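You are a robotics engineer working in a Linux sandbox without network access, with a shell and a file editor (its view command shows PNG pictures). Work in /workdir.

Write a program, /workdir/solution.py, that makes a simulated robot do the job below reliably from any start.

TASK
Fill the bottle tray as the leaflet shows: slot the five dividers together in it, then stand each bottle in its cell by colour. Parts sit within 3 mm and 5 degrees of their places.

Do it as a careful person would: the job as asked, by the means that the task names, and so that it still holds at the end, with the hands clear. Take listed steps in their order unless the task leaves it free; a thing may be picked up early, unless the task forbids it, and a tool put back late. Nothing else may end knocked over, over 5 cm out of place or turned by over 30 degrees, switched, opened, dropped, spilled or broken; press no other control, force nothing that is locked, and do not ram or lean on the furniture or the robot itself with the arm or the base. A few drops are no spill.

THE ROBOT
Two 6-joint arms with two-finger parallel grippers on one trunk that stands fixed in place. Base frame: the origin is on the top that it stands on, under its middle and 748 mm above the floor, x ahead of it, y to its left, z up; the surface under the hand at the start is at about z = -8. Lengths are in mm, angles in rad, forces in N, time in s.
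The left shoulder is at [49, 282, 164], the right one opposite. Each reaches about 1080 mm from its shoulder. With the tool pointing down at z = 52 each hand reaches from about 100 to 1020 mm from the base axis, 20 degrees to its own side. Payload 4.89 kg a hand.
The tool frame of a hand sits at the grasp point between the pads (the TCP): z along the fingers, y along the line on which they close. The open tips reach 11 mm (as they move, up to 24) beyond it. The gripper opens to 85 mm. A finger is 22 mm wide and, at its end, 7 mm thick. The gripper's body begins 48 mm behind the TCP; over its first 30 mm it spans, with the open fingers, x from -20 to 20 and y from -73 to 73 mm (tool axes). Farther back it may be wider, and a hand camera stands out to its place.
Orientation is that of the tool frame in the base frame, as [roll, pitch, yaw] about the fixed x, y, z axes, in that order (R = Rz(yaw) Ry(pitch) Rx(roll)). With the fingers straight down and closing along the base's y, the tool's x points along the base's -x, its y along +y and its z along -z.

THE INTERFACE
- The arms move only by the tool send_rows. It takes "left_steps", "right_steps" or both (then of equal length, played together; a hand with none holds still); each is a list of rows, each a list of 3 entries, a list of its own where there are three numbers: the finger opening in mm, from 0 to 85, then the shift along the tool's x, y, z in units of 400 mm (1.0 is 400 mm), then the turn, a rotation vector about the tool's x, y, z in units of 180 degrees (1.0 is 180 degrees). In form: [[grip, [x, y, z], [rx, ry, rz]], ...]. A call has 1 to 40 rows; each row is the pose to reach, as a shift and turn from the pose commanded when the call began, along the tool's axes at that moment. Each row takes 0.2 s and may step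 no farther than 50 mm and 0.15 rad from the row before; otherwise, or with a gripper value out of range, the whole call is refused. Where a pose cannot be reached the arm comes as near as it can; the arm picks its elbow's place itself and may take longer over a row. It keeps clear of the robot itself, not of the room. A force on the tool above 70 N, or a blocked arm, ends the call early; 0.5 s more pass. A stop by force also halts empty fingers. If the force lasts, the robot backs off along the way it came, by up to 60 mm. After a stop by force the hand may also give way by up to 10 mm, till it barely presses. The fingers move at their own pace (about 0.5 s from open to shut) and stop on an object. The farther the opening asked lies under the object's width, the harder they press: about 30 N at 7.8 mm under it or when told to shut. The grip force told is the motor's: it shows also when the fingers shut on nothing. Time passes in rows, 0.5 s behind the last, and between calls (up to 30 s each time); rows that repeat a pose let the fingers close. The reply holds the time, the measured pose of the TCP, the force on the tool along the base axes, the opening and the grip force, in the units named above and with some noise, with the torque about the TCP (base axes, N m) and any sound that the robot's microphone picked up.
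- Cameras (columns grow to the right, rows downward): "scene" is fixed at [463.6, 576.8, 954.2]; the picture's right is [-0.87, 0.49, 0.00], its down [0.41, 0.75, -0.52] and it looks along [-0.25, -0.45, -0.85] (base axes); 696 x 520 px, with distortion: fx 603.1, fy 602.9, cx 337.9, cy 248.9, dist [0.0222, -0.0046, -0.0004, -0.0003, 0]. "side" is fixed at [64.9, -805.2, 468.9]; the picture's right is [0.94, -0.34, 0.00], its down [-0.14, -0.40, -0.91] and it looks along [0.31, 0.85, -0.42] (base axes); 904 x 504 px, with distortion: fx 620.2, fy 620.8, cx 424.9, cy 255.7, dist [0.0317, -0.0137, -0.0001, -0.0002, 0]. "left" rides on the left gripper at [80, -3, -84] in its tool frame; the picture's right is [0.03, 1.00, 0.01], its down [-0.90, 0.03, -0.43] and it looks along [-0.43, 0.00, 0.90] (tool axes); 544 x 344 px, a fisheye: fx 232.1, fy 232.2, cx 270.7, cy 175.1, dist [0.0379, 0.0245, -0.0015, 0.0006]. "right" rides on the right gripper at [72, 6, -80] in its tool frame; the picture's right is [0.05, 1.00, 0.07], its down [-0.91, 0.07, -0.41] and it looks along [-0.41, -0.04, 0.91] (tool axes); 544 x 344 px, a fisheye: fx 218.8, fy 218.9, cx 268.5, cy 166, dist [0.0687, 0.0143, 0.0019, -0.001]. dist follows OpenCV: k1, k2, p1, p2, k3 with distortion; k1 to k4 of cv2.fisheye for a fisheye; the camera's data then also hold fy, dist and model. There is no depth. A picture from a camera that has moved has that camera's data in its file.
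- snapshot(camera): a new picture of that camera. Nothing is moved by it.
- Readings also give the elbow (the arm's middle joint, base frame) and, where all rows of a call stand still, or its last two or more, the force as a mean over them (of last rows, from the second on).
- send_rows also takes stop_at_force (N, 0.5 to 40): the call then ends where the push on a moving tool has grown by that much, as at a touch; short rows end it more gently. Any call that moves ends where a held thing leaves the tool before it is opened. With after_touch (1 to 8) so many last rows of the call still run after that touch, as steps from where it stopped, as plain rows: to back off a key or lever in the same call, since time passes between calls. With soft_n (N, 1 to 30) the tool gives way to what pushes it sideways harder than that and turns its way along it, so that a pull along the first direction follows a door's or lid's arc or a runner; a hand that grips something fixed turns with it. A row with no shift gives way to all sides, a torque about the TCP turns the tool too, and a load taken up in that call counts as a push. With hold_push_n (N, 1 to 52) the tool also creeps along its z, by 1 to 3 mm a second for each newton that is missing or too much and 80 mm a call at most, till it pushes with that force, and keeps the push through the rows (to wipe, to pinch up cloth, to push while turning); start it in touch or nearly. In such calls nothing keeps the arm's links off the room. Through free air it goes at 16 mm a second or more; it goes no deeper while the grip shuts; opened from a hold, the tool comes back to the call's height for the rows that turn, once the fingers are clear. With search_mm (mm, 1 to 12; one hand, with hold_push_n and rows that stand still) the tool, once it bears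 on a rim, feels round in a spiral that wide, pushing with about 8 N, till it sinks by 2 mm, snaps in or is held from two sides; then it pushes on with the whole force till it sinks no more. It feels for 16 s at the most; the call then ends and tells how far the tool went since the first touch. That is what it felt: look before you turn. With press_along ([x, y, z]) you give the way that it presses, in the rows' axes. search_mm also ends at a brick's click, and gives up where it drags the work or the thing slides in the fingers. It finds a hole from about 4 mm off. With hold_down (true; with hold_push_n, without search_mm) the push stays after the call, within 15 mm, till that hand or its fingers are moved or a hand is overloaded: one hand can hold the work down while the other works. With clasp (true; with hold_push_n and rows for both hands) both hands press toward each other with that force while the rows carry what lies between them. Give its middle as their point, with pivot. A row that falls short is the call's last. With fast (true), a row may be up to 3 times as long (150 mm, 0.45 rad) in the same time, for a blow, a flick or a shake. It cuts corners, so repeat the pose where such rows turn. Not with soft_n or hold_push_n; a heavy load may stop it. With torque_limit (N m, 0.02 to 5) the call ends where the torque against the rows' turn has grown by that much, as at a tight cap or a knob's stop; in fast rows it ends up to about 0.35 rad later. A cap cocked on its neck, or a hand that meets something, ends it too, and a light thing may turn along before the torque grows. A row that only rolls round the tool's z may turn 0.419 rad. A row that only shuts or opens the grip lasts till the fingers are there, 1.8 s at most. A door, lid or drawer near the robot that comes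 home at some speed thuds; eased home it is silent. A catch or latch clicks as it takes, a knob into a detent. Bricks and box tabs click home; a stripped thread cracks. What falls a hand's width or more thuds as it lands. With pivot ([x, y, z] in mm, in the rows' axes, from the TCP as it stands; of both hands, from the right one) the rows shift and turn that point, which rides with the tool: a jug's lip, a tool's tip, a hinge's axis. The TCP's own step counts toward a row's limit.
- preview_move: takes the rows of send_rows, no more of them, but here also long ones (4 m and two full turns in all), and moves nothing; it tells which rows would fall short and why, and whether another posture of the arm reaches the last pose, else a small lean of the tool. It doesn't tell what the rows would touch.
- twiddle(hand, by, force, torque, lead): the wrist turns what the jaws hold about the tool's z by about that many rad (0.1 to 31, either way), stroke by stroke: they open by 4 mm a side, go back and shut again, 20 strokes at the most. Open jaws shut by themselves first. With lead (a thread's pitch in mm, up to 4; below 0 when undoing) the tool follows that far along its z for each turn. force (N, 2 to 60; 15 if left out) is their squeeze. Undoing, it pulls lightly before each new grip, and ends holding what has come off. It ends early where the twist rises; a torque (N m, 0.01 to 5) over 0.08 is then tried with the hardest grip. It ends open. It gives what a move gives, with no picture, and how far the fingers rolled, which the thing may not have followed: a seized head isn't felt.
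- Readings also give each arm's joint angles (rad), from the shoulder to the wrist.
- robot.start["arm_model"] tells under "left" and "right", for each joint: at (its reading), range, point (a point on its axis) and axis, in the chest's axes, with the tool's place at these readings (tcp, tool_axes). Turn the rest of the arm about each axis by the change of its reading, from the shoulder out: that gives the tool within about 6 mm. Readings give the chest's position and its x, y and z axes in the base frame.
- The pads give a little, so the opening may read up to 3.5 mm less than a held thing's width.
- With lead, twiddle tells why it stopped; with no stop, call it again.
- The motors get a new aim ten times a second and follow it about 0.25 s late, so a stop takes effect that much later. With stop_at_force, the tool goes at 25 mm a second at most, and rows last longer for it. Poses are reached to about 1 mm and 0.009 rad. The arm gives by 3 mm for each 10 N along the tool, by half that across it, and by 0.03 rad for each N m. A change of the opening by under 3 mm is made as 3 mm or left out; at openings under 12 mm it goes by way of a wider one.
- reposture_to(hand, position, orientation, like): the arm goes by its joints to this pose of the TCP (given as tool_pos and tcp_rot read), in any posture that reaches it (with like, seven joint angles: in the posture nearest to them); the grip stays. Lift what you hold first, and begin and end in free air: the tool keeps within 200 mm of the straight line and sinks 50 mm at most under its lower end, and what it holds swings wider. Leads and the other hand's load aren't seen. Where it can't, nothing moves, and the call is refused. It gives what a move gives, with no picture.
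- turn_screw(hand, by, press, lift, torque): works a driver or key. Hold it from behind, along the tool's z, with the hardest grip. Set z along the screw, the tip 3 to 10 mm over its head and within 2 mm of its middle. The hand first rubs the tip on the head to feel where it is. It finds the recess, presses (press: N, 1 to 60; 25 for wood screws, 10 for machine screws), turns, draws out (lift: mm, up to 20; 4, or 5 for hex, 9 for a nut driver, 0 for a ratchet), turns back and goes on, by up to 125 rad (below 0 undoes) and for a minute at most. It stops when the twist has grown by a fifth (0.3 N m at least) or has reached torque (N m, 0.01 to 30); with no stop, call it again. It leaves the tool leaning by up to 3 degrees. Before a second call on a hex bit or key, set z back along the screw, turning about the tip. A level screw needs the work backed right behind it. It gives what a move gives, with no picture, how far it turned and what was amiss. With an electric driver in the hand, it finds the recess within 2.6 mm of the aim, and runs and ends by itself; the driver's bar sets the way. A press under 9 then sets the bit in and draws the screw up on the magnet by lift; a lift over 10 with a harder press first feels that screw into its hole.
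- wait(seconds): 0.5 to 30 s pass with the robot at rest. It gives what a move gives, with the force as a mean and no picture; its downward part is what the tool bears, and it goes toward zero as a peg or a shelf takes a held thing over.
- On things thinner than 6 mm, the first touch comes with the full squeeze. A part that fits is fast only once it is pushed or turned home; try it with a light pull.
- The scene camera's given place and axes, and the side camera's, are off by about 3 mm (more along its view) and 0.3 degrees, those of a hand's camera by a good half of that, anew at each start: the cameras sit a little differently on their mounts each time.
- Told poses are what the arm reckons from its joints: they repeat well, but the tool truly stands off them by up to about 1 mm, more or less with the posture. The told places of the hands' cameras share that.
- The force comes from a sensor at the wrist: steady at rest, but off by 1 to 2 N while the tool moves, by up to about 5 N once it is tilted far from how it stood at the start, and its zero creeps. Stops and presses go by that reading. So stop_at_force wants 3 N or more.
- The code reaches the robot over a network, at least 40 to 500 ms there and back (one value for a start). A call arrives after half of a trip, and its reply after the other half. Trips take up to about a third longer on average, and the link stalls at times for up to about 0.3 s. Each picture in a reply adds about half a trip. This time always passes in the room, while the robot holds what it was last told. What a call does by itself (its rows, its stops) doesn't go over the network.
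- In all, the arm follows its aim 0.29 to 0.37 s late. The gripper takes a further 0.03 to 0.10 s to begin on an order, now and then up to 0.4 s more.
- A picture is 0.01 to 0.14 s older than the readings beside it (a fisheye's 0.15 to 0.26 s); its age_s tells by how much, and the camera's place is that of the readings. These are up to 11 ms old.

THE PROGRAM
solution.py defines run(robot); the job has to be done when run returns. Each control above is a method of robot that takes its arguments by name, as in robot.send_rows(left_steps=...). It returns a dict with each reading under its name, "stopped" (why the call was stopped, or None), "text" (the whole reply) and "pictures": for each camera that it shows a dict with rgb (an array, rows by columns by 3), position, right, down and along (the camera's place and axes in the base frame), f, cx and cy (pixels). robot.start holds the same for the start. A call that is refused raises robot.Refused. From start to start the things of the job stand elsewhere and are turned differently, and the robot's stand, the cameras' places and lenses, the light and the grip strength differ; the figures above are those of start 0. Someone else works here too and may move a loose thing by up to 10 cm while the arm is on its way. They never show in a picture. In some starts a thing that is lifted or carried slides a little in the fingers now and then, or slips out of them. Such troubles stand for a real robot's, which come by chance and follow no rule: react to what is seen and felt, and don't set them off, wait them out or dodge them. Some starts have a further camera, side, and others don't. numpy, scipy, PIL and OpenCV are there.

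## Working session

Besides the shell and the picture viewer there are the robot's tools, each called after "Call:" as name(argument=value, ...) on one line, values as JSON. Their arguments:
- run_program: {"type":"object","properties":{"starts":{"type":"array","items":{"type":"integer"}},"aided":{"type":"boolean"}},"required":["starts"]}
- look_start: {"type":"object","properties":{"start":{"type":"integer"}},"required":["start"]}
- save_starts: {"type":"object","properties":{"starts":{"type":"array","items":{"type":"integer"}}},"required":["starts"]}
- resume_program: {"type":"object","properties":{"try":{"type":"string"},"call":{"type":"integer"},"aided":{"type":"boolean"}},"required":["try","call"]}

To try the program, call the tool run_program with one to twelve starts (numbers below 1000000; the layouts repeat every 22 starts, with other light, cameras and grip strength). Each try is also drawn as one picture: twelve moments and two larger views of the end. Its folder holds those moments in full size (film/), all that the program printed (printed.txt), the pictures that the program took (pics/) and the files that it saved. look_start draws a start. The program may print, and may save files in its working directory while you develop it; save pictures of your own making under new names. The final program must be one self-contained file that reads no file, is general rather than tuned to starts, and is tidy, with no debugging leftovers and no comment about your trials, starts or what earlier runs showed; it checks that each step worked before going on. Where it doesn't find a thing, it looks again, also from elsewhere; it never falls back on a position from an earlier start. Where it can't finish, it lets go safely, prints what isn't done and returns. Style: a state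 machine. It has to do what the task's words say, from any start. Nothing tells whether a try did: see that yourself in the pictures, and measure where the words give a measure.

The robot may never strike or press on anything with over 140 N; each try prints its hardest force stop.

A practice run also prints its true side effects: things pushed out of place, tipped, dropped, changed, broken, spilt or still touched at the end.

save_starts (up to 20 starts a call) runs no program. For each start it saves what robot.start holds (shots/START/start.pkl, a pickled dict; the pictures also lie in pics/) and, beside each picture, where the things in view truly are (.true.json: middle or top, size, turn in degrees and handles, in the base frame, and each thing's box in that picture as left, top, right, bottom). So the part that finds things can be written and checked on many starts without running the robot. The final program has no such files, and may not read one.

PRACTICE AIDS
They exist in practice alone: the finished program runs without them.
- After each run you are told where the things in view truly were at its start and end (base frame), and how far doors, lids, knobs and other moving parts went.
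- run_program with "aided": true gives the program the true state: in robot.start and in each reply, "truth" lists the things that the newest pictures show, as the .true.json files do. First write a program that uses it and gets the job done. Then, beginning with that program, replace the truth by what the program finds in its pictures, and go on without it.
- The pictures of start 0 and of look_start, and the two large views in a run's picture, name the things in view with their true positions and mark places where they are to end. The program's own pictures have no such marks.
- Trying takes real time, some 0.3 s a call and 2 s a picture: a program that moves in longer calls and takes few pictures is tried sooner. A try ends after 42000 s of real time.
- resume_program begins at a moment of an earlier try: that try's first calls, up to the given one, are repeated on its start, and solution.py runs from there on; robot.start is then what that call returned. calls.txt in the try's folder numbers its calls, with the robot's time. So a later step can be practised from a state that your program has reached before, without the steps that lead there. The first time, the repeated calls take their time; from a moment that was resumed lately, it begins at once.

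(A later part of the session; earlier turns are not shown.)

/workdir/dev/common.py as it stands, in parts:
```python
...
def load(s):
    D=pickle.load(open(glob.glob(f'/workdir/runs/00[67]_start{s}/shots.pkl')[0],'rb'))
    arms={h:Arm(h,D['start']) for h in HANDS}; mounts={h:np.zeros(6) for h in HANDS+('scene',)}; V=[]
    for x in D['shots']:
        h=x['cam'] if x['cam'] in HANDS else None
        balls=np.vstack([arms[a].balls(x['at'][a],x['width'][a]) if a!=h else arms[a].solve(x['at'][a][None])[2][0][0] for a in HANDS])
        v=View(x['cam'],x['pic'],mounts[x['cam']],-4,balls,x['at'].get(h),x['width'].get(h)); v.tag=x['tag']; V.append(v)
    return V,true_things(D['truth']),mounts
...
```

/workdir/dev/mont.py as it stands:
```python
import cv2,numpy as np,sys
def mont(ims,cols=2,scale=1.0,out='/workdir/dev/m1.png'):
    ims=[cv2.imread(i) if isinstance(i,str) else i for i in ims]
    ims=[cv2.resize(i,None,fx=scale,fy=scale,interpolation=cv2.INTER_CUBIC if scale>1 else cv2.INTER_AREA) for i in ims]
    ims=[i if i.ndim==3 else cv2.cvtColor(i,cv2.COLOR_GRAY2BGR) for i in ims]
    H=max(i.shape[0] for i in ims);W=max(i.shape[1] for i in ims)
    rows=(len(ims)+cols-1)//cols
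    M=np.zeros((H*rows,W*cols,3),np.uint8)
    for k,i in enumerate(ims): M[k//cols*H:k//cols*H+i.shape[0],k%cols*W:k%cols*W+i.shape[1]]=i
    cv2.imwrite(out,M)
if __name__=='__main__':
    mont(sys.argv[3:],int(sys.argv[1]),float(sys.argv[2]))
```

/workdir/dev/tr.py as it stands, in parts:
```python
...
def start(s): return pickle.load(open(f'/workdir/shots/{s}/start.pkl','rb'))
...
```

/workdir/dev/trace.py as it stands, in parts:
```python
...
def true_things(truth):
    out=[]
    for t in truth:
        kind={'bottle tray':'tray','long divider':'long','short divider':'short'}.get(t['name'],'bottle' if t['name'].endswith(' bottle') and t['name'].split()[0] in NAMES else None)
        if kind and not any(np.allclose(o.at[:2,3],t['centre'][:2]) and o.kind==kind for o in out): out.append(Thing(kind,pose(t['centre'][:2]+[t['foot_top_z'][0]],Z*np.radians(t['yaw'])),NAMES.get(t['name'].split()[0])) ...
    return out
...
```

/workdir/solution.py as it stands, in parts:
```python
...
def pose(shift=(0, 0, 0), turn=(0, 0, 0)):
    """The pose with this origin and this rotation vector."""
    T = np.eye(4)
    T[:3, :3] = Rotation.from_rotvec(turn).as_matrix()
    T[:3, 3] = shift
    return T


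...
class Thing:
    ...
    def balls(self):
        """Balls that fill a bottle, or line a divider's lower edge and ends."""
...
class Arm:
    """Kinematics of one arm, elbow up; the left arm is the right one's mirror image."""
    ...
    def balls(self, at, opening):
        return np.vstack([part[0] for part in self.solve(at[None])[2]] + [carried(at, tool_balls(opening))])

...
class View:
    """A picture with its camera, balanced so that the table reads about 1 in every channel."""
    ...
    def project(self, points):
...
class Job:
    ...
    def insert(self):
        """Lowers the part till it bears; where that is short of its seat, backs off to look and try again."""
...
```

View /workdir/dev/m1.png

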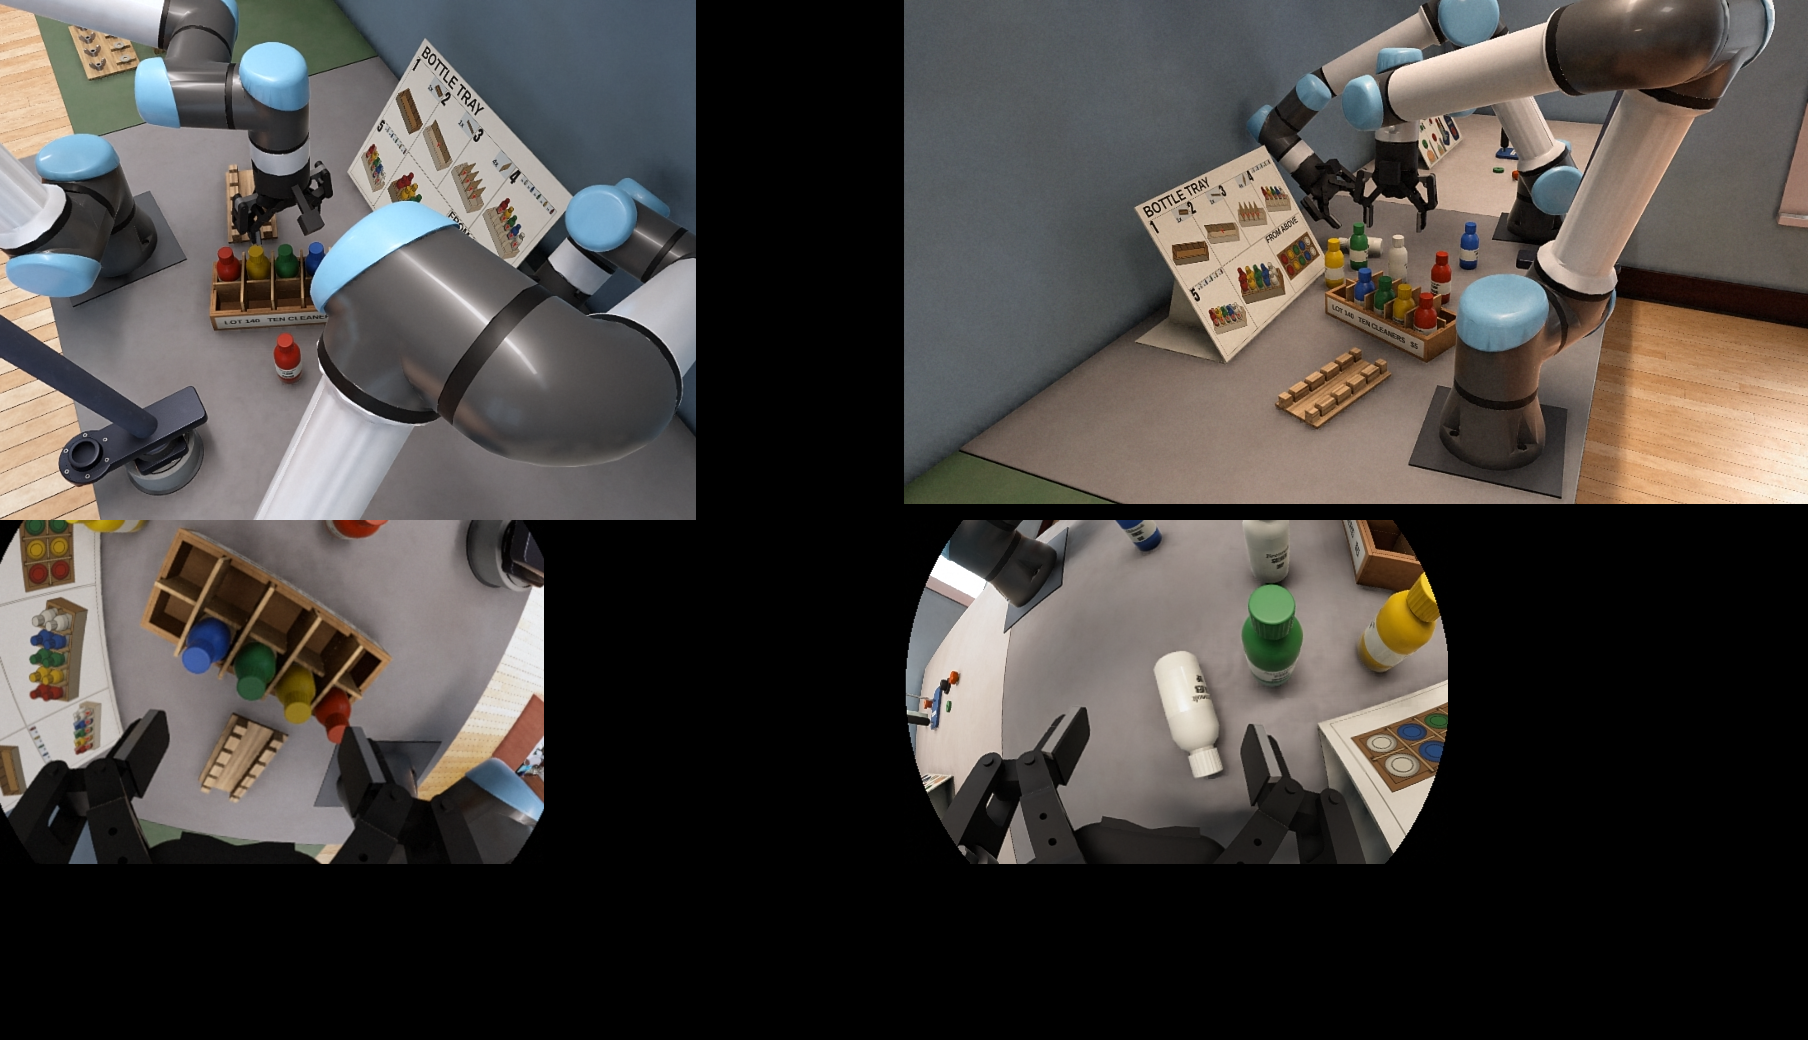

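```bash
cd /workdir; cat > dev/wall.py <<'E'
import sys,pickle,json,glob,numpy as np
sys.path.insert(0,'/workdir')
from solution import *
np.set_printoptions(precision=1,suppress=True,linewidth=200)
s=pickle.load(open('runs/045_start488/state.pkl','rb'))['start']
arm=Arm('right',s)
T=pose(s['right_tool_pos']);T[:3,:3]=Rotation.from_euler('xyz',s['right_tcp_rot']).as_matrix()
B=arm.balls(T,85)
k=np.argsort(-(B[:,0]+B[:,3]))[:4];print(B[k],(B[:,0]+B[:,3]).max())
print([t for t in s['truth'] if t['name']=='leaflet'])
print(sorted({t['name'] for t in s['truth']}))
E
python dev/wall.py; ls shots | tr '\n' ' '; grep -n "leaflet" dev/parts/*.py | cut -c1-200
```

```text
[[ 657.1 -131.3  285.4   43. ]
 [ 641.5 -132.4  269.9   43. ]
 [ 622.4 -133.7  250.9   41. ]
 [ 615.2 -139.1  296.9   43. ]] 700.1084786722703
[]
['bottle tray', 'divider rack', 'floor polish bottle', 'lemon oil bottle', 'long divider', 'pine wash bottle', 'rinse aid bottle', 'short divider', 'silver dip bottle']
0 1 10 11 12 13 14 15 151 16 163 17 173 176 18 181 185 192 195 198 2 20 203 207 21 214 217 22 220 225 229 23 239 251 261 283 3 308 309 31 310 311 312 313 314 315 316 317 318 319 320 321 322 323 324 325 326 327 328 329 330 331 332 333 334 335 336 337 338 339 340 341 342 343 344 345 346 347 348 349 350 351 352 353 354 355 356 357 358 359 360 361 362 363 364 365 366 367 4 41 446 459 471 478 5 53 6 63 7 8 9 dev/parts/00_head.py:29:         "bottle": (40.0, 40.0, 104.0), "rack": (90.0, 184.0, 28.0), "leaflet": (420.0, 2.0, 297.0)}
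dev/parts/20_plan.py:23:        """A thing's boxes; the leaflet also has its prop, and behind that the wall."""
dev/parts/20_plan.py:24:        if thing.kind != "leaflet":
dev/parts/40_fit.py:118:    if thing.kind == "leaflet":
dev/parts/40_fit.py:174:        if thing.kind == "leaflet":
dev/parts/50_find.py:103:def find_leaflet(views, area, table, others):
dev/parts/50_find.py:106:    for at, _ in level.peaks(lambda yaw: level.lines(yaw, SIZES["leaflet"][0], False), yaws, 0.1, 40, 14):
dev/parts/50_find.py:107:        leaflet = Thing("leaflet", at @ pose(turn=-X * LEAFLET_LEAN))
dev/parts/50_find.py:108:        if Fit(leaflet, views, others, (12, 2, 2, 0.01, 0, 0.015), reach=14).holds(0.7, 60):
dev/parts/50_find.py:109:            return leaflet
dev/parts/50_find.py:113:def read_leaflet(leaflet, views, others):
dev/parts/50_find.py:114:    """The cells' colours in the leaflet's view from above, back row first; None unless all are clear."""
dev/parts/50_find.py:115:    dots = apply(leaflet.at, LEAFLET_DOTS)
dev/parts/50_find.py:119:        clearness = view.sees(dots, *screens(leaflet, others)) * np.maximum(-rays @ leaflet.at[:3, 1], 0) / dot(rays, rays)
dev/parts/60_bench.py:47:        self.tray = self.rack = self.leaflet = None
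dev/parts/60_bench.py:54:        return [thing for thing in [self.tray, self.rack, self.leaflet] + placed + self.loose if thing]
dev/parts/60_bench.py:86:        """The parts for the leaflet's first open step, each with its possible places; fallen ones go first, then the back row."""
dev/parts/60_bench.py:156:    def read_leaflet(self, views, area):
dev/parts/60_bench.py:157:        self.leaflet = self.leaflet or find_leaflet(views, area, self.table, self.things())
dev/parts/60_bench.py:158:        colours = self.leaflet and not self.knows_cells() and read_leaflet(self.leaflet, views, self.things())
dev/parts/80_job.py:71:                bench.read_leaflet(self.views, self.area)
dev/parts/80_job.py:122:        bench.read_leaflet(views, self.area)
```

```bash
cd /workdir; cat dev/parts/00_head.py dev/parts/30_view.py
```

```text
"""Fill the bottle tray: the long divider, the four short ones, then the bottles by colour.

The things are found by fitting their known shapes to the edges in the pictures. A state
machine (Job) takes one part after the other from where it is to its place, and looks or
feels after every step. Lengths are in mm, angles in rad, forces in N. A pose is a 4 x 4
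matrix; a part's own frame lies in the middle of its foot, x along its length and z up.
"""
import itertools

import cv2
import numpy as np
from scipy import ndimage
from scipy.spatial.transform import Rotation

HANDS = ("left", "right")
X, Y, Z = np.eye(3)

TRAY_HALF = np.array([127.0, 55.0])
TRAY_INNER = np.array([118.0, 46.0])
TRAY_HEIGHT = 46.0
TRAY_FLOOR = 4.0
GROOVES = (-72.0, -24.0, 24.0, 72.0)
GROOVE_MOUTH = 4.5
CELL_COLUMNS = (-96.0, -48.0, 0.0, 48.0, 96.0)
CELL_ROWS = (24.0, -24.0)
COLOURS = ("red", "yellow", "green", "blue", "white")

SIZES = {"tray": (254.0, 110.0, 46.0), "long": (244.0, 4.0, 54.0), "short": (100.0, 4.0, 70.0),
         "bottle": (40.0, 40.0, 104.0), "rack": (90.0, 184.0, 28.0), "leaflet": (420.0, 2.0, 297.0)}
SLOTS = {"long": GROOVES, "short": (0.0,), "bottle": ()}
SLOT_DEPTH = 28.0
SLOT_GRIP = 48.0
RACK_FLOOR = 8.0
BOTTLE_HEIGHT = 104.0
BOTTLE_RADIUS = 20.0
CAP_RADIUS = 12.0
LEAFLET_LEAN, LEAFLET_FOOT = 0.54, 10.0
LEAFLET_DOTS = [(x, 0.0, z) for z in (74.5, 48.5) for x in (74.5, 100.5, 126.5, 152.5, 178.5)]


# ---------------------------------------------------------------------------- geometry

def unit(v):
    return v / (np.linalg.norm(v, axis=-1, keepdims=True) + 1e-12)


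def dot(a, b):
    return np.sum(a * b, axis=-1)


def wrap(angle):
    return (angle + np.pi) % (2 * np.pi) - np.pi


def pose(shift=(0, 0, 0), turn=(0, 0, 0)):
    """The pose with this origin and this rotation vector."""
    T = np.eye(4)
    T[:3, :3] = Rotation.from_rotvec(turn).as_matrix()
    T[:3, 3] = shift
    return T


def inverse(T):
    return np.linalg.inv(T)


def apply(T, points):
    return np.asarray(points, float) @ T[:3, :3].T + T[:3, 3]


def raised(T, by):
    return pose(Z * by) @ T


def turn_of(T):
    return Rotation.from_matrix(T[..., :3, :3]).as_rotvec()


def yaw_of(T):
    return np.arctan2(T[1, 0], T[0, 0])


def angle_between(a, b):
    return np.arccos(np.clip(dot(unit(a), unit(b)), -1, 1))


def tool_down(point, yaw, lean=0.0):
    """Fingers down at a point, the camera on the side that yaw names; lean raises the camera."""
    return pose(point, Z * yaw) @ pose(turn=X * np.pi) @ pose(turn=Y * lean)


def chain(a, b, radius, count):
    """Balls (x, y, z, radius) from a to b; a and b may be stacks of points."""
    a, b = np.broadcast_arrays(np.asarray(a, float), np.asarray(b, float))
    centres = a[..., None, :] + np.linspace(0, 1, count)[:, None] * (b - a)[..., None, :]
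    return np.concatenate([centres, np.full(centres.shape[:-1] + (1,), float(radius))], -1)


def carried(poses, balls):
    """Balls given in a frame, at one pose of that frame or at a stack of them."""
    centres = balls[:, :3] @ np.swapaxes(poses[..., :3, :3], -1, -2) + poses[..., None, :3, 3]
    return np.concatenate([centres, np.broadcast_to(balls[:, 3:], centres.shape[:-1] + (1,))], -1)


def gap_to_balls(moving, fixed):
    """Least gap between each set in a stack of balls and the other balls."""
    apart = np.linalg.norm(moving[..., :, None, :3] - fixed[..., None, :, :3], axis=-1)
    return (apart - moving[..., :, None, 3] - fixed[..., None, :, 3]).min(axis=(-1, -2))


def gap_to_box(moving, box):
    frame, half = box
    beyond = np.abs((moving[..., :3] - frame[:3, 3]) @ frame[:3, :3]) - half
    apart = np.linalg.norm(np.maximum(beyond, 0), axis=-1) + np.minimum(beyond.max(-1), 0)
    return (apart - moving[..., 3]).min(-1)


class Thing:
    """A thing on the table: its kind, its pose, a bottle's colour, and how sure a divider's slotted edge is."""

    def __init__(self, kind, at, colour=None):
        self.kind, self.at, self.colour = kind, at, colour
        self.size, self.slot_evidence = np.array(SIZES[kind]), 1.0

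    @property
    def name(self):
        return f"{self.colour} bottle" if self.colour else f"{self.kind} divider"

    @property
    def middle(self):
        return apply(self.at, Z * self.size[2] / 2)

    @property
    def top(self):
        return apply(self.at, Z * self.size[2])

    @property
    def tilt(self):
        return angle_between(self.at[:3, 2], Z)

    def boxes(self):
        """The boxes (frame, half sizes) that make up anything but a bottle."""
        half = self.size / 2
        own = [(Z * half[2], half)]
        if self.kind == "tray":
            wall = (TRAY_HALF[0] - TRAY_INNER[0]) / 2
            own = [(Z * half[2] + side * axis * (half - wall), half + axis * (wall - half))
                   for axis in (X, Y) for side in (-1, 1)]
        elif self.kind == "rack":
            own = [((x, 0, half[2]), np.array([8.0, 86.0, half[2]])) for x in (-28, 28)]
            own.append((Z * RACK_FLOOR / 2, np.array([*half[:2], RACK_FLOOR / 2])))
        return [(self.at @ pose(centre), extent) for centre, extent in own]

    def covers(self, point, margin=0.0):
        """Whether a point lies over or under the thing's foot."""
        return bool((np.abs(apply(inverse(self.at), point)[:2]) < self.size[:2] / 2 + margin).all())

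    def balls(self):
        """Balls that fill a bottle, or line a divider's lower edge and ends."""
        if self.kind == "bottle":
            own = np.vstack([chain(Z * 16, Z * 64, 21, 4), chain(Z * 88, Z * 93, 13, 2)])
        else:
            end, up = X * (self.size[0] / 2 - 2), Z * (self.size[2] - 2)
            own = np.vstack([chain(Z * 3 - end, Z * 3 + end, 4, int(self.size[0] / 12)),
                             chain(end + Z * 15, end + up, 4, 4), chain(Z * 15 - end, up - end, 4, 4)])
        return carried(self.at, own)


# ---------------------------------------------------------------------------- pictures

HUES = {"red": 1, "yellow": 45, "green": 129, "blue": 216, "card": 30}
GAMMA = 2.0
FREE_SIGHT = 9000.0


def hsv_of(rgb):
    hsv = cv2.cvtColor(np.ascontiguousarray(rgb, np.float32).reshape(1, -1, 3), cv2.COLOR_RGB2HSV)
    return np.moveaxis(hsv.reshape(rgb.shape), -1, 0)


def likeness(rgb, colour):
    """How far, from 0 to 1, balanced pixels look like a bottle's colour or like card."""
    hue, saturation, value = hsv_of(rgb)
    if colour == "white":
        return np.clip((0.25 - saturation) / 0.08, 0, 1) * np.clip((value - 0.25) / 0.15, 0, 1)
    off = np.abs((hue - HUES[colour] + 180) % 360 - 180)
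    return np.clip((22 - off) / 6, 0, 1) * np.clip((saturation - 0.19) / 0.1, 0, 1) * np.clip(value / 0.06 - 1, 0, 1)


def colour_of(rgb):
    """The bottle colour that is nearest to one balanced pixel."""
    hue, saturation, _ = hsv_of(rgb)
    return "white" if saturation < 0.17 else min(COLOURS[:-1], key=lambda name: abs((hue - HUES[name] + 180) % 360 - 180))


def gripper_outline(opening):
    """Convex pieces that cover the gripper, as clouds of points in the tool frame."""
    tip, pad = tip_reach(opening), opening / 2
    sections = [(11.5, [(pad, tip), (pad + 14, tip - 3), (pad + 14, tip - 40), (pad, tip - 40)]),
                (20, [(pad, tip - 38), (pad + 14, tip - 38), (22, -90), (5, -90)]),
                (15, [(pad + 5, tip - 36), (pad + 29, tip - 42), (72, -75), (20, -90)]),
                (20, [(0, -46), (30, -46), (45, -90), (0, -90)])]
    pieces = []
    for side, (half, corners) in itertools.product((-1, 1), sections):
        points = np.array([(x, side * y, z) for x in (-half, half) for y, z in corners])
        pieces.append(((points[:, None] + points[None]) / 2).reshape(-1, 3))
    return pieces


class View:
    """A picture with its camera, balanced so that the table reads about 1 in every channel."""

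    def __init__(self, camera, picture, mount, table, arm_balls, tool=None, opening=None):
        self.camera, self.lens, self.mount, self.tool = camera, picture, mount, tool
        self.hand = camera in HANDS
        self.told = pose(picture["position"])
        axes = np.array([picture["right"], picture["down"], picture["along"]]).T
        self.told[:3, :3] = Rotation.from_matrix(axes).as_matrix()
        self.rgb = picture["rgb"].astype(np.float32)
        height, width = self.rgb.shape[:2]
        self.sight = np.pad(self.distances_to(arm_balls)[3:-3, 3:-3], 3)
        self.gripper = np.zeros((height, width), np.uint8)
        if self.hand:
            rows, columns = np.indices((height, width))
            self.sight *= np.hypot(columns - picture["cx"], rows - picture["cy"]) < 0.475 * width
            for piece in gripper_outline(opening):
                hull = cv2.convexHull(self.project(apply(tool, piece)).round().astype(np.int32))
                cv2.fillConvexPoly(self.gripper, hull, 1)
            self.gripper = cv2.erode(cv2.dilate(self.gripper, np.ones((13, 13), np.uint8)), np.ones((9, 9), np.uint8))
        self.rgb /= self.table_colour(table)
        self.light = self.rgb ** GAMMA

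    @property
    def frame(self):
        """The camera's pose: the told one, put right by what is known of its mount's error."""
        return self.told @ pose(self.mount[:3], self.mount[3:])

    def detach(self):
        """Gives this view a mount error of its own, to be fitted without changing the camera's."""
        self.told, self.mount = self.frame, np.zeros(6)
        return self.mount

    def project(self, points):
        frame, lens = self.frame, self.lens
        x, y, z = np.moveaxis((points - frame[:3, 3]) @ frame[:3, :3], -1, 0)
        k = np.append(lens.get("dist", []), np.zeros(5))
        if lens.get("model") == "fisheye":
            radius = np.hypot(x, y) + 1e-9
            angle = np.minimum(np.arctan2(radius, z), 1.7)
            scale = angle * np.polyval([k[3], k[2], k[1], k[0], 1], angle ** 2) / radius
            u, v = x * scale, y * scale
        else:
            depth = np.maximum(z, 0.7 * np.hypot(x, y) + 1e-6)
            x, y = x / depth, y / depth
            square = x * x + y * y
            scale = np.polyval([k[4], k[1], k[0], 1], square)
            u = x * scale + 2 * k[2] * x * y + k[3] * (square + 2 * x * x)
            v = y * scale + 2 * k[3] * x * y + k[2] * (square + 2 * y * y)
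        return np.stack([lens["f"] * u + lens["cx"], lens.get("fy", lens["f"]) * v + lens["cy"]], -1) - 0.5

    @staticmethod
    def sample(image, pixels):
        """An image's values at a two-dimensional array of pixel positions."""
        pixels = pixels.astype(np.float32)
        return cv2.remap(image, pixels[..., 0], pixels[..., 1], cv2.INTER_LINEAR, borderMode=cv2.BORDER_REPLICATE)

    def distances_to(self, balls):
        """For each pixel, how far the camera sees till it meets one of the balls."""
        distances = np.full(self.rgb.shape[:2], FREE_SIGHT, np.float32)
        angles, eye = np.linspace(0, 2 * np.pi, 17)[:, None], self.told[:3, 3]
        for *centre, radius in sorted(balls, key=lambda ball: -np.linalg.norm(ball[:3] - eye)):
            ray = unit(centre - eye)
            if ray @ self.told[:3, 2] > (0.0 if self.hand else 0.5):
                across = unit(np.cross(ray, self.told[:3, 0]))
                rim = centre + radius * (np.cos(angles) * across + np.sin(angles) * np.cross(ray, across))
                cv2.fillPoly(distances, [self.project(rim).round().astype(np.int32)], float(ray @ (centre - eye) - radius / 2))
        return distances

    def shows(self, points, pixels=None):
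        """Which points lie in the picture and behind neither an arm nor the camera's own gripper."""
        pixels = (self.project(points) if pixels is None else pixels).round().astype(int)
        columns = np.clip(pixels[..., 0], 0, self.sight.shape[1] - 1)
        rows = np.clip(pixels[..., 1], 0, self.sight.shape[0] - 1)
        shown = np.linalg.norm(points - self.told[:3, 3], axis=-1) < self.sight[rows, columns]
        if self.hand:
            shown &= (self.gripper[rows, columns] == 0) | ((points - self.tool[:3, 3]) @ self.tool[:3, 0] > 11)
        return shown

    def sees(self, points, boxes=(), balls=()):
        """Which points the picture shows with no arm, box or ball in front of them."""
        eye = self.frame[:3, 3]
        seen = self.shows(points)
        lengths = np.linalg.norm(points - eye, axis=1)
        every = np.vstack([np.zeros((0, 4)), *balls])
        along = unit(points - eye) @ (every[:, :3] - eye).T
        aside = dot(every[:, :3] - eye, every[:, :3] - eye) - along ** 2
        seen &= ~((aside < every[:, 3] ** 2) & (along > 0) & (along < lengths[:, None])).any(1)
        for frame, half in boxes:
            origin = (eye - frame[:3, 3]) @ frame[:3, :3]
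            rays = (points - eye) @ frame[:3, :3] + 1e-9
            ends = np.stack([(-half - origin) / rays, (half - origin) / rays])
            enter, leave = ends.min(0).max(1), np.minimum(ends.max(0).min(1), 1)
            seen &= (leave - np.maximum(enter, 0)) * lengths < 0.3
        return seen

    def table_colour(self, table):
        eye, along = self.told[:3, 3], self.told[:3, 2]
        centre = eye if self.hand else eye + along * (table - eye[2]) / min(along[2], -0.2)
        xs, ys = np.meshgrid(np.arange(80, 520, 20), centre[1] + np.arange(-260, 261, 20))
        points = np.stack([xs.ravel(), ys.ravel(), np.full(xs.size, table)], -1)
        points = points[self.sees(points)]
        smooth = cv2.blur(self.rgb, (5, 5))
        if len(points) > 30:
            colours = self.sample(smooth, self.project(points)[None])[0]
        else:
            colours = smooth[self.sight == FREE_SIGHT][::50]
        colours = colours[colours.sum(1) >= 0.6 * np.median(colours.sum(1))] + 1
        tints = np.log(colours[:, ::2] / colours[:, 1:2])
        alike = np.linalg.norm(tints[:, None] - tints[None], axis=-1) < 0.05
        votes = alike.sum(1) / (1 + (np.linalg.norm(tints, axis=1) / 0.25) ** 4)
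        return np.median(colours[alike[np.argmax(votes)]], axis=0)
```

```bash
cd /workdir; cat dev/parts/60_bench.py dev/parts/70_hands.py
```

```text
# ---------------------------------------------------------------------------- what is where

STOCK = {("short", None): len(GROOVES), ("long", None): 1, **{("bottle", colour): len(CELL_ROWS) for colour in COLOURS}}
RESTING_DOUBT = {"bottle": (2, 2, 0, 0, 0, 0), "short": (3, 1.5, 0, 0, 0, 0.02), "long": (4, 1.5, 0, 0, 0, 0.015)}
MOST_RETAKES = 3
TILTED_DOUBT = {"bottle": (0.7, 3, 2, 0.04, 0.01, 0), "short": (1.5, 0.2, 1.5, 0.004, 0.02, 0.004),
                "long": (2, 0.2, 1.5, 0.004, 0.01, 0.003)}


def area_round(point, reach):
    return point[:2] - reach, point[:2] + reach


def tiles(area):
    """Overlapping pieces of an area, each small enough to search for a fallen part."""
    counts = np.ceil((area[1] - area[0] - 120) / 401).astype(int)
    step = (area[1] - area[0] - 120) / counts
    return [(area[0] + step * index, area[0] + step * index + step + 120) for index in np.ndindex(*counts)]


class Place:
    """Where a part belongs, in the tray's frame, and the part that has been put there."""

    def __init__(self, kind, at, colour=None):
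        self.wants = Thing(kind, at, colour)
        self.part, self.retakes = None, 0

    @property
    def given_up(self):
        return self.retakes > MOST_RETAKES

    def vacate(self):
        """Takes the part as not in place, so that it is put anew; after too many tries it is left as it is."""
        self.retakes += 1
        if not self.given_up:
            self.part = None


class Bench:
    """What is known of the things: the tray with its places, the loose parts and the fixtures."""

    def __init__(self, cameras):
        self.mounts = {camera: np.zeros(6) for camera in cameras}
        self.table, self.table_felt = -5.0, False
        self.tray = self.rack = self.leaflet = None
        self.stock, self.loose = dict(STOCK), []
        self.places = [Place("long", pose(Z * TRAY_FLOOR))]
        self.places += [Place("short", pose((x, 0, TRAY_FLOOR), Z * np.pi / 2)) for x in GROOVES]

    def things(self):
        placed = [place.part for place in self.places]
        return [thing for thing in [self.tray, self.rack, self.leaflet] + placed + self.loose if thing]

    def goal(self, place):
        return self.tray.at @ place.wants.at

    def knows_cells(self):
        return any(place.wants.colour for place in self.places)

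    def missing(self, kind, colour):
        return self.stock[kind, colour] - sum((thing.kind, thing.colour) == (kind, colour) for thing in self.things())

    def complete(self):
        return bool(self.tray) and self.knows_cells() and not any(self.missing(*sort) for sort in STOCK)

    def write_off(self):
        """Goes on without the parts that cannot be found."""
        self.stock = {sort: count - self.missing(*sort) for sort, count in self.stock.items()}

    def rests(self, part):
        """Whether a loose part stands as it was set out: a bottle on the table, a divider in the rack."""
        foot = self.table + RACK_FLOOR * (part.kind != "bottle")
        return part.tilt < 0.06 and abs(part.at[2, 3] - foot) < 4 and not self.tray.covers(part.middle)

    def sits_in(self, part, place):
        """Whether a part has entered a place, even if it is not yet right in it."""
        off = inverse(self.goal(place)) @ part.at
        if part.kind == "short":
            return abs(off[1, 0]) < 0.1 and part.tilt < 0.5 and np.hypot(off[0, 3] / 2, off[1, 3]) < 6 and off[2, 3] < SLOT_GRIP
        square = part.kind == "bottle" or abs(off[1, 0]) < 0.1
        return square and part.tilt < 0.25 and np.hypot(*off[:2, 3]) < 6 and off[2, 3] < 40

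    def due(self):
        """The parts for the leaflet's first open step, each with its possible places; fallen ones go first, then the back row."""
        steps = [[place for place in step if not place.part] for step in (self.places[:1], self.places[1:5], self.places[5:])]
        choices = []
        for part in self.loose:
            places = [place for place in next(filter(None, steps), []) if place.wants.name == part.name]
            if places:
                choices.append((part, [place for place in places if self.sits_in(part, place)] or places))
        return sorted(choices, key=lambda choice: (self.rests(choice[0]), self.places.index(choice[1][0]) // 5))

    def fill(self, place, part):
        place.part, part.at = part, self.goal(place)

    def doubt(self, part):
        """Forgets a fallen part that may have been touched, so that it is looked for anew."""
        if part in self.loose and not self.rests(part):
            self.loose.remove(part)

    def put_tray(self, at):
        """Takes the tray, which is alike from both sides, with its front as it was or toward the robot."""
        front = yaw_of(self.tray.at) if self.tray else -np.pi / 2
        self.tray = Thing("tray", at @ pose(turn=Z * np.pi * (abs(wrap(yaw_of(at) - front)) > np.pi / 2)))
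        for place in self.places:
            if place.part:
                self.fill(place, place.part)

    def round_tray(self, at, extra=()):
        """The other things, were the tray at this pose."""
        inside = [Thing(p.wants.kind, at @ p.wants.at) for p in self.places if p.part]
        return inside + self.loose + list(extra)

    def track_tray(self, views, area, held=()):
        """Fits the tray where it was, or else looks for it in the area; tells whether it was seen."""
        at = self.tray and self.tray.at
        for _ in range(2):
            if at is not None:
                tray = Thing("tray", raised(at, self.table - at[2, 3]))
                if Fit(tray, views, self.round_tray(tray.at, held), (2, 2, 0, 0, 0, 0.015), reach=6).holds(0.6, 30):
                    self.put_tray(tray.at)
                    return True
            at = find_tray(views, area, self.table, lambda guess: self.round_tray(guess, held))
            if at is None:
                break
            if not self.tray:
                self.table = at[2, 3]
        return False

    def match_views(self, views, held):
        """Makes the further views agree with the first on where the tray is."""
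        tray = Thing("tray", self.tray.at)
        mounts = {view.camera: view.detach() for view in views[1:]}
        Fit(tray, views, self.round_tray(tray.at, held), (2, 2, 0, 0, 0, 0.01), reach=4.5, mounts=mounts)
        self.put_tray(tray.at)

    def raise_table(self, by):
        self.table += by
        for thing in self.things():
            thing.at = raised(thing.at, by)

    def calibrate(self, views):
        """Fits the cameras' mounts along with the tray, and also the table's height unless that has been felt."""
        tray, doubt = Thing("tray", self.tray.at), (2, 2, 0 if self.table_felt else 3, 0, 0, 0.01)
        before = {camera: mount.copy() for camera, mount in self.mounts.items()}
        if Fit(tray, views, self.round_tray(tray.at), doubt, mounts=self.mounts).holds(0.8, 200):
            self.raise_table(tray.at[2, 3] - self.table)
            self.put_tray(tray.at)
            return True
        for camera, mount in before.items():
            self.mounts[camera][:] = mount
        return False

    def read_leaflet(self, views, area):
        self.leaflet = self.leaflet or find_leaflet(views, area, self.table, self.things())
        colours = self.leaflet and not self.knows_cells() and read_leaflet(self.leaflet, views, self.things())
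        if colours:
            cells = itertools.product(CELL_ROWS, CELL_COLUMNS)
            self.places += [Place("bottle", pose((x, y, TRAY_FLOOR)), colour) for (y, x), colour in zip(cells, colours)]

    def refit(self, part, views):
        if part.tilt < 0.06:
            return Fit(part, views, self.things(), RESTING_DOUBT[part.kind], Z * part.size[2], reach=6)
        return Fit(part, views, self.things(), TILTED_DOUBT[part.kind], Z * part.size[2] / 2, reach=6)

    def verify(self, places, views, off_centre):
        """Empties the places whose part is not seen there, or is a bottle too far off centre; tells whether all was well."""
        self.track_tray(views, area_round(self.tray.middle, 260))
        filled = [place for place in places if place.part and not place.given_up]
        for place in filled:
            part, fit = place.part, self.refit(place.part, views)
            astray = fit.holds() and part.kind == "bottle" and np.hypot(*fit.state[:2]) > off_centre
            if astray or fit.count >= 30 and fit.support < 0.4:
                place.vacate()
                self.loose += [part] * bool(astray and not place.part)
            else:
                part.at = fit.start
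        return all(place.part for place in filled)

    def is_free(self, part):
        """Whether a part that stands here would be clear of the tray and of the known parts."""
        if self.tray and self.tray.covers(part.middle, 5):
            return False
        return not any(other.covers(part.middle, 14) or part.covers(other.middle, 14) for other in self.loose)

    def free_spots(self):
        """Spots on the table round the tray, the freest first."""
        spots = np.array([(x, self.tray.middle[1] + y, self.table) for x in range(160, 480, 40) for y in range(-400, 401, 40)])
        return spots[np.argsort(depth_in(self.things(), spots + 20 * Z))][:40]

    def update(self, views, area, sureness=0.8, spared=()):
        """Refits the area's loose parts but the spared, forgets those that have gone, and adds missing ones that stand there."""
        for part in list(self.loose):
            if part not in spared and (part.middle[:2] > area[0]).all() and (part.middle[:2] < area[1]).all():
                fit = self.refit(part, views)
                if not fit.holds(0.5):
                    part.at = fit.start
                    if fit.count >= 40:
                        self.loose.remove(part)
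        for kind in RESTING_DOUBT:
            if any(self.missing(*sort) for sort in STOCK if sort[0] == kind):
                guesses = [part for part in find_standing(kind, views, area, self.table) if self.missing(kind, part.colour)]
                fits = [self.refit(part, views) for part in guesses if self.is_free(part)]
                for fit in sorted(fits, key=lambda fit: -fit.support):
                    part = fit.thing
                    if self.missing(kind, part.colour) and self.is_free(part):
                        again = self.refit(part, views)
                        if again.holds(sureness, 40) and again.end_support > sureness - 0.5:
                            self.adopt(part, views)
        self.place_rack()

    def sightings(self, views, area):
        """For each sort of part that is missing, its best fit in the area, however it may lie."""
        lost = [Thing(kind, np.eye(4), colour) for kind, colour in STOCK if self.missing(kind, colour)]
        return [fit for part in lost for fit in find_fallen(part, views, area, self.table, self.things())[:1]]

    def check_slots(self, part, views):
        """Tells whether a divider's slots are on the edge where they were thought to be; if not, turns its frame over."""
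        evidence = part.slot_evidence + slot_evidence(part, views, self.things())
        part.slot_evidence = abs(evidence)
        if evidence < 0:
            part.at = part.at @ pose(Z * part.size[2], X * np.pi)
        return evidence >= 0

    def adopt(self, part, views):
        """Takes a part as found, loose or right in a place; a tilted bottle's frame is turned so that its y is level."""
        if part.kind == "bottle" and part.tilt > 0.01:
            part.at = part.at @ pose(turn=Z * np.arctan2(part.at[2, 1], part.at[2, 0]))
        self.check_slots(part, views)
        for place in self.places:
            home = Thing(place.wants.kind, self.goal(place), place.wants.colour)
            if not place.part and home.name == part.name and self.sits_in(part, place) and part.tilt < 0.035:
                if np.linalg.norm(part.middle - home.middle) < 1.5:
                    return self.fill(place, part)
        self.loose.append(part)

    def racked(self):
        return [part for part in self.loose if part.kind != "bottle" and self.rests(part)]

    def place_rack(self):
        shorts = [part for part in self.racked() if part.kind == "short"]
        if len(shorts) == len(GROOVES) and np.ptp([part.middle @ shorts[0].at[:3, 0] for part in shorts]) < 12:
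            middle = np.mean([part.middle for part in shorts], axis=0)
            self.rack = Thing("rack", pose((*middle[:2], self.table), Z * yaw_of(shorts[0].at)))


# ---------------------------------------------------------------------------- both hands

SAFE_HEIGHT, LOWEST_STATION = 365.0, 145.0
RESTING_HEADING = 0.2
ARM_CLEARANCE = 35.0
HAND_CAMERA = np.array([78.0, 0.0, -82.0])


class Setback(Exception):
    """A step did not go as planned."""


class NoWay(Setback):
    """A hand cannot get to where it should."""


def other_hand(hand):
    return HANDS[hand == "left"]


def viewpoint(point, bearing, slant, distance):
    """A tool pose whose camera looks at the point from that bearing, slant from the upright, and distance."""
    eye = apply(pose(point, Z * bearing), distance * np.array([np.sin(slant), 0, np.cos(slant)]))
    return tool_down(eye, bearing, 0.35 - slant) @ pose(-HAND_CAMERA)


class Hands(Driver):
    """Moves the arms about among the things and each other, and takes the pictures."""

    def __init__(self, robot, bench):
        super().__init__(robot)
        self.bench = bench
        self.arms = {hand: Arm(hand, robot.start) for hand in HANDS}
        self.load = dict.fromkeys(HANDS)

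    def nearest_first(self, point):
        return sorted(HANDS, key=lambda hand: np.linalg.norm(point - self.arms[hand].base))

    def holds(self, hand):
        return bool(self.load[hand]) and self.width(hand) > 1.8

    def balls(self, hand, at=None):
        """The arm with its load, as it stands or at that pose."""
        at = self.at(hand) if at is None else at
        load = [carried(at, self.load[hand].balls())] if self.load[hand] else []
        return np.vstack([self.arms[hand].balls(at, self.width(hand))] + load)

    def view(self, camera):
        balls = [self.arms[hand].solve(self.at(hand)[None])[2][0][0] if hand == camera
                 else self.arms[hand].balls(self.at(hand), self.width(hand)) for hand in HANDS]
        gripper = (self.at(camera), self.width(camera)) if camera in HANDS else ()
        return View(camera, self.picture(camera), self.bench.mounts[camera], self.bench.table, np.vstack(balls), *gripper)

    def fixed_views(self):
        return [self.view(camera) for camera in self.bench.mounts if camera not in HANDS]

    def space(self, hand, alone=False, opening=None, without=None):
        """The hand's free space as it is, or empty at that opening; alone, the other arm is taken to give way."""
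        robot_balls = self.balls(other_hand(hand))[:4 if alone else None]
        things = [thing for thing in self.bench.things() if thing is not without]
        load = self.load[hand].balls() if self.load[hand] and opening is None else None
        opening = max(self.opening[hand], self.width(hand)) if opening is None else opening
        return Space(self.arms[hand], self.at(hand), opening, self.bench.table, things, robot_balls, load)

    def move(self, hand, way, **options):
        stop = self.follow(hand, way, **options)
        if stop:
            raise Setback(stop)

    def way_to(self, hand, goal):
        """A way to the goal that is free and that the arm can take, or None."""
        way = self.space(hand).route(self.aim[hand], goal)
        return way if way is not None and self.reaches(hand, way) else None

    def go(self, hand, goal, then=()):
        """Takes the hand to the goal; first the other arm makes room for this way and for the poses to come."""
        way = self.space(hand, alone=True).route(self.aim[hand], goal)
        if way is not None:
            ahead = np.vstack([self.balls(hand, at) for at in [goal, *then]])
            self.make_room(other_hand(hand), ahead, np.vstack([self.balls(hand, at) for at in way[::3]]))
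            way = self.way_to(hand, goal)
        if way is None or gap_to_balls(ahead, self.balls(other_hand(hand))) < 4:
            raise NoWay("there is no free way")
        self.move(hand, way)

    def make_room(self, hand, ahead, passed):
        """Parks the hand with its arm as clear as it gets of the balls where the other arm will be, or will pass."""
        def clearance(at):
            own = self.balls(hand, at)[4:]
            return sum(weight * min(gap_to_balls(own, balls), ARM_CLEARANCE) for weight, balls in ((0.75, ahead), (0.25, passed)))

        now = clearance(self.at(hand))
        if now == ARM_CLEARANCE or self.load[hand]:
            return
        arm = self.arms[hand]
        spots = [tool_down((*(arm.base[:2] + radius * np.array([np.cos(heading), arm.side * np.sin(heading)])), height), np.pi)
                 for height in (420, 560) for heading in (0.55, 0.8, 0.3, 1.1, 0.0, -0.4, -0.8) for radius in (355, 280, 480)]
        scores = [clearance(at) if room > 3 else now for at, room in zip(spots, self.space(hand).room(spots))]
        for k in np.argsort(np.negative(scores), kind="stable")[:8]:
            way = self.way_to(hand, spots[k]) if scores[k] > now else None
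            if way is not None:
                self.move(hand, way)
                return

    def try_go(self, hand, goal, then=()):
        try:
            self.go(hand, goal, then)
        except NoWay:
            return False
        return True

    def draw_up(self):
        """Takes both hands high up, and swings a shoulder that stands forward back from the things before it."""
        for hand in HANDS:
            self.move(hand, [raised(self.at(hand), max(SAFE_HEIGHT - self.at(hand)[2, 3], 0))])
        for hand, arm in self.arms.items():
            heading = arm.solve(self.aim[hand][None])[0][0, 0]
            if abs(heading) < 0.9 * RESTING_HEADING:
                swing = pose(arm.base, Z * arm.side * (RESTING_HEADING - heading)) @ pose(-arm.base)
                self.try_go(hand, swing @ self.aim[hand])

    def look_from(self, hand, station):
        """The view from that pose, in a list that is empty if the hand cannot get there."""
        return [self.view(hand)] if self.try_go(hand, station) else []

    def stations(self, hand, point, distance, turn):
        """Poses round a point for the hand to look from, as steep and as near to that distance as it can get."""
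        bearings = np.linspace(-np.pi, np.pi, 12, endpoint=False) + turn
        rings = np.array([[viewpoint(point, bearing, slant, distance + farther) for bearing in bearings]
                          for farther in (0, 90) for slant in (0.42, 0.75)])
        space = self.space(hand, alone=True)
        free = np.array([space.room(ring) > 3 for ring in rings]) & (rings[..., 2, 3] > self.bench.table + LOWEST_STATION)
        stations = rings[free.argmax(0), np.arange(len(bearings))][free.any(0)]
        return stations[np.argsort(self.arms[hand].solve(stations)[0][:, 5])]

    def look_round(self, point, distance, count, hand=None, turn=0.0):
        """Views of a point from up to so many sides, by that hand or else by the one that gets farthest round it."""
        candidates = [hand] if hand else self.nearest_first(point)
        choices = [(each, self.stations(each, point, distance, turn)) for each in candidates]
        hand, stations = max(choices, key=lambda choice: len(choice[1]))
        chosen = np.unique(((np.arange(count) + 0.5) / count * len(stations)).astype(int))[:len(stations)]
        return [view for station in stations[chosen] for view in self.look_from(hand, station)]

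    def watch(self, hand, part, poses):
        """Brings the hand's camera to where it sees the part's face while the other hand is at these poses."""
        busy = np.vstack([self.balls(other_hand(hand), at) for at in poses])
        screen = self.arms[other_hand(hand)].balls(poses[0], 20.0)
        stations = np.array([self.aim[hand]] + [
            viewpoint(part.middle, bearing, slant, distance) for distance in (270, 350) for slant in (0.75, 0.95)
            for bearing in yaw_of(part.at) + np.linspace(0, 2 * np.pi, 12, endpoint=False)])
        eyes = stations[:, :3, :3] @ HAND_CAMERA + stations[:, :3, 3]
        rays, distances = unit(eyes - part.middle), np.linalg.norm(eyes - part.middle, axis=1)
        facing = np.hypot(*rays[:, :2].T) if part.kind == "bottle" else np.abs(rays @ part.at[:3, 1])
        off_axis = angle_between(-rays, stations[:, :3, 2] - 0.36 * stations[:, :3, 0])
        costs = distances / 100 - 6 * facing + 1.5 * (np.arange(len(eyes)) > 0)
        costs += np.linalg.norm(eyes - self.arms[hand].base, axis=1) / 400
        good = (self.space(hand).room(stations) > 3) & (facing > 0.3) & (off_axis < 0.45) & (distances < 500)
        good &= gap_to_balls(chain(eyes, part.middle + 90 * rays, 20, 8), screen) > 0
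        good &= stations[:, 2, 3] > self.bench.table + LOWEST_STATION
        for k in [k for k in np.argsort(costs) if good[k] and gap_to_balls(self.balls(hand, stations[k]), busy) > 15][:4]:
            way = self.way_to(hand, stations[k]) if k else []
            if way is not None:
                self.move(hand, way)
                return True
        return False
```

```bash
cd /workdir; cat > dev/wall2.py <<'E'
import sys,pickle,json,glob,numpy as np,cv2
sys.path.insert(0,'/workdir');sys.path.insert(0,'/workdir/dev')
from solution import *
from mont import mont
np.set_printoptions(precision=1,suppress=True,linewidth=200)
ims=[]
for st in map(int,sys.argv[1:]):
    s=pickle.load(open(f'shots/{st}/start.pkl','rb'))
    tr=[t for f in glob.glob(f'shots/{st}/pics/*.true.json') for t in (lambda j:j if isinstance(j,list) else j.get('things',j))(json.load(open(f)))]
    tray=[t for t in tr if t['name']=='bottle tray']; lf=[t for t in tr if t['name']=='leaflet']
    table=tray[0]['foot_top_z'][0] if tray else -5
    print(st,st%22,'table',table,'leaflet',[(t['centre'],t['yaw']) for t in lf][:1], 'others',sorted({t['name'] for t in tr if not any(w in t['name'] for w in ('bottle','divider','leaflet'))})[:6])
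    v=View('scene',s['pictures']['scene'],np.zeros(6),table,np.zeros((0,4)))
    y0=round((tray[0]['centre'][1] if tray else 0)/1100)*1100
    xs,ys=np.meshgrid(np.arange(900,450,-3.),y0+np.arange(700,-700,-3.),indexing='ij')
    P=np.stack([xs,ys,np.full(xs.shape,table)],-1)
    px=v.project(P).astype(np.float32)
    im=cv2.remap(np.ascontiguousarray(s['pictures']['scene']['rgb'][...,::-1]),px[...,0],px[...,1],cv2.INTER_LINEAR)
    for x,c in ((700,(0,0,255)),(800,(0,255,0))):
        r=int(round((900-x)/3)); im[r,::6]=c; im[r,1::6]=c
    cv2.putText(im,str(st),(3,14),0,0.5,(0,255,255),1)
    ims.append(im)
mont(ims,4,1.0)
E
python dev/wall2.py $(seq 0 21) 471 478
```

```text
0 0 table -8.0 leaflet [] others []
1 1 table 0.0 leaflet [] others []
2 2 table -5.0 leaflet [] others []
3 3 table -8.0 leaflet [] others []
4 4 table 0.0 leaflet [] others []
5 5 table -2.0 leaflet [] others []
6 6 table -1.0 leaflet [] others []
7 7 table -8.0 leaflet [] others []
8 8 table -5.0 leaflet [] others []
9 9 table -5.0 leaflet [] others []
10 10 table -2.0 leaflet [] others []
11 11 table -8.0 leaflet [] others []
12 12 table -4.0 leaflet [([639.0, 122.0, 128.0], -94.0)] others []
13 13 table -2.0 leaflet [] others []
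14 14 table -2.0 leaflet [] others []
15 15 table -1.0 leaflet [] others []
16 16 table -3.0 leaflet [] others []
17 17 table -1.0 leaflet [] others []
18 18 table -4.0 leaflet [] others []Traceback (most recent call last):
  File "/workdir/dev/wall2.py", line 8, in <module>
    s=pickle.load(open(f'shots/{st}/start.pkl','rb'))
                  ~~~~^^^^^^^^^^^^^^^^^^^^^^^^^^^^^^
FileNotFoundError: [Errno 2] No such file or directory: 'shots/19/start.pkl'
```

```bash
cd /workdir; python dev/wall2.py $(seq 0 18) 41 20 21 471 478 | tail -5
```

```text
41 19 table -4.0 leaflet [] others []
20 20 table -8.0 leaflet [] others []
21 21 table -7.0 leaflet [] others []
471 9 table -1.0 leaflet [] others []
478 16 table -9.0 leaflet [] others []
```

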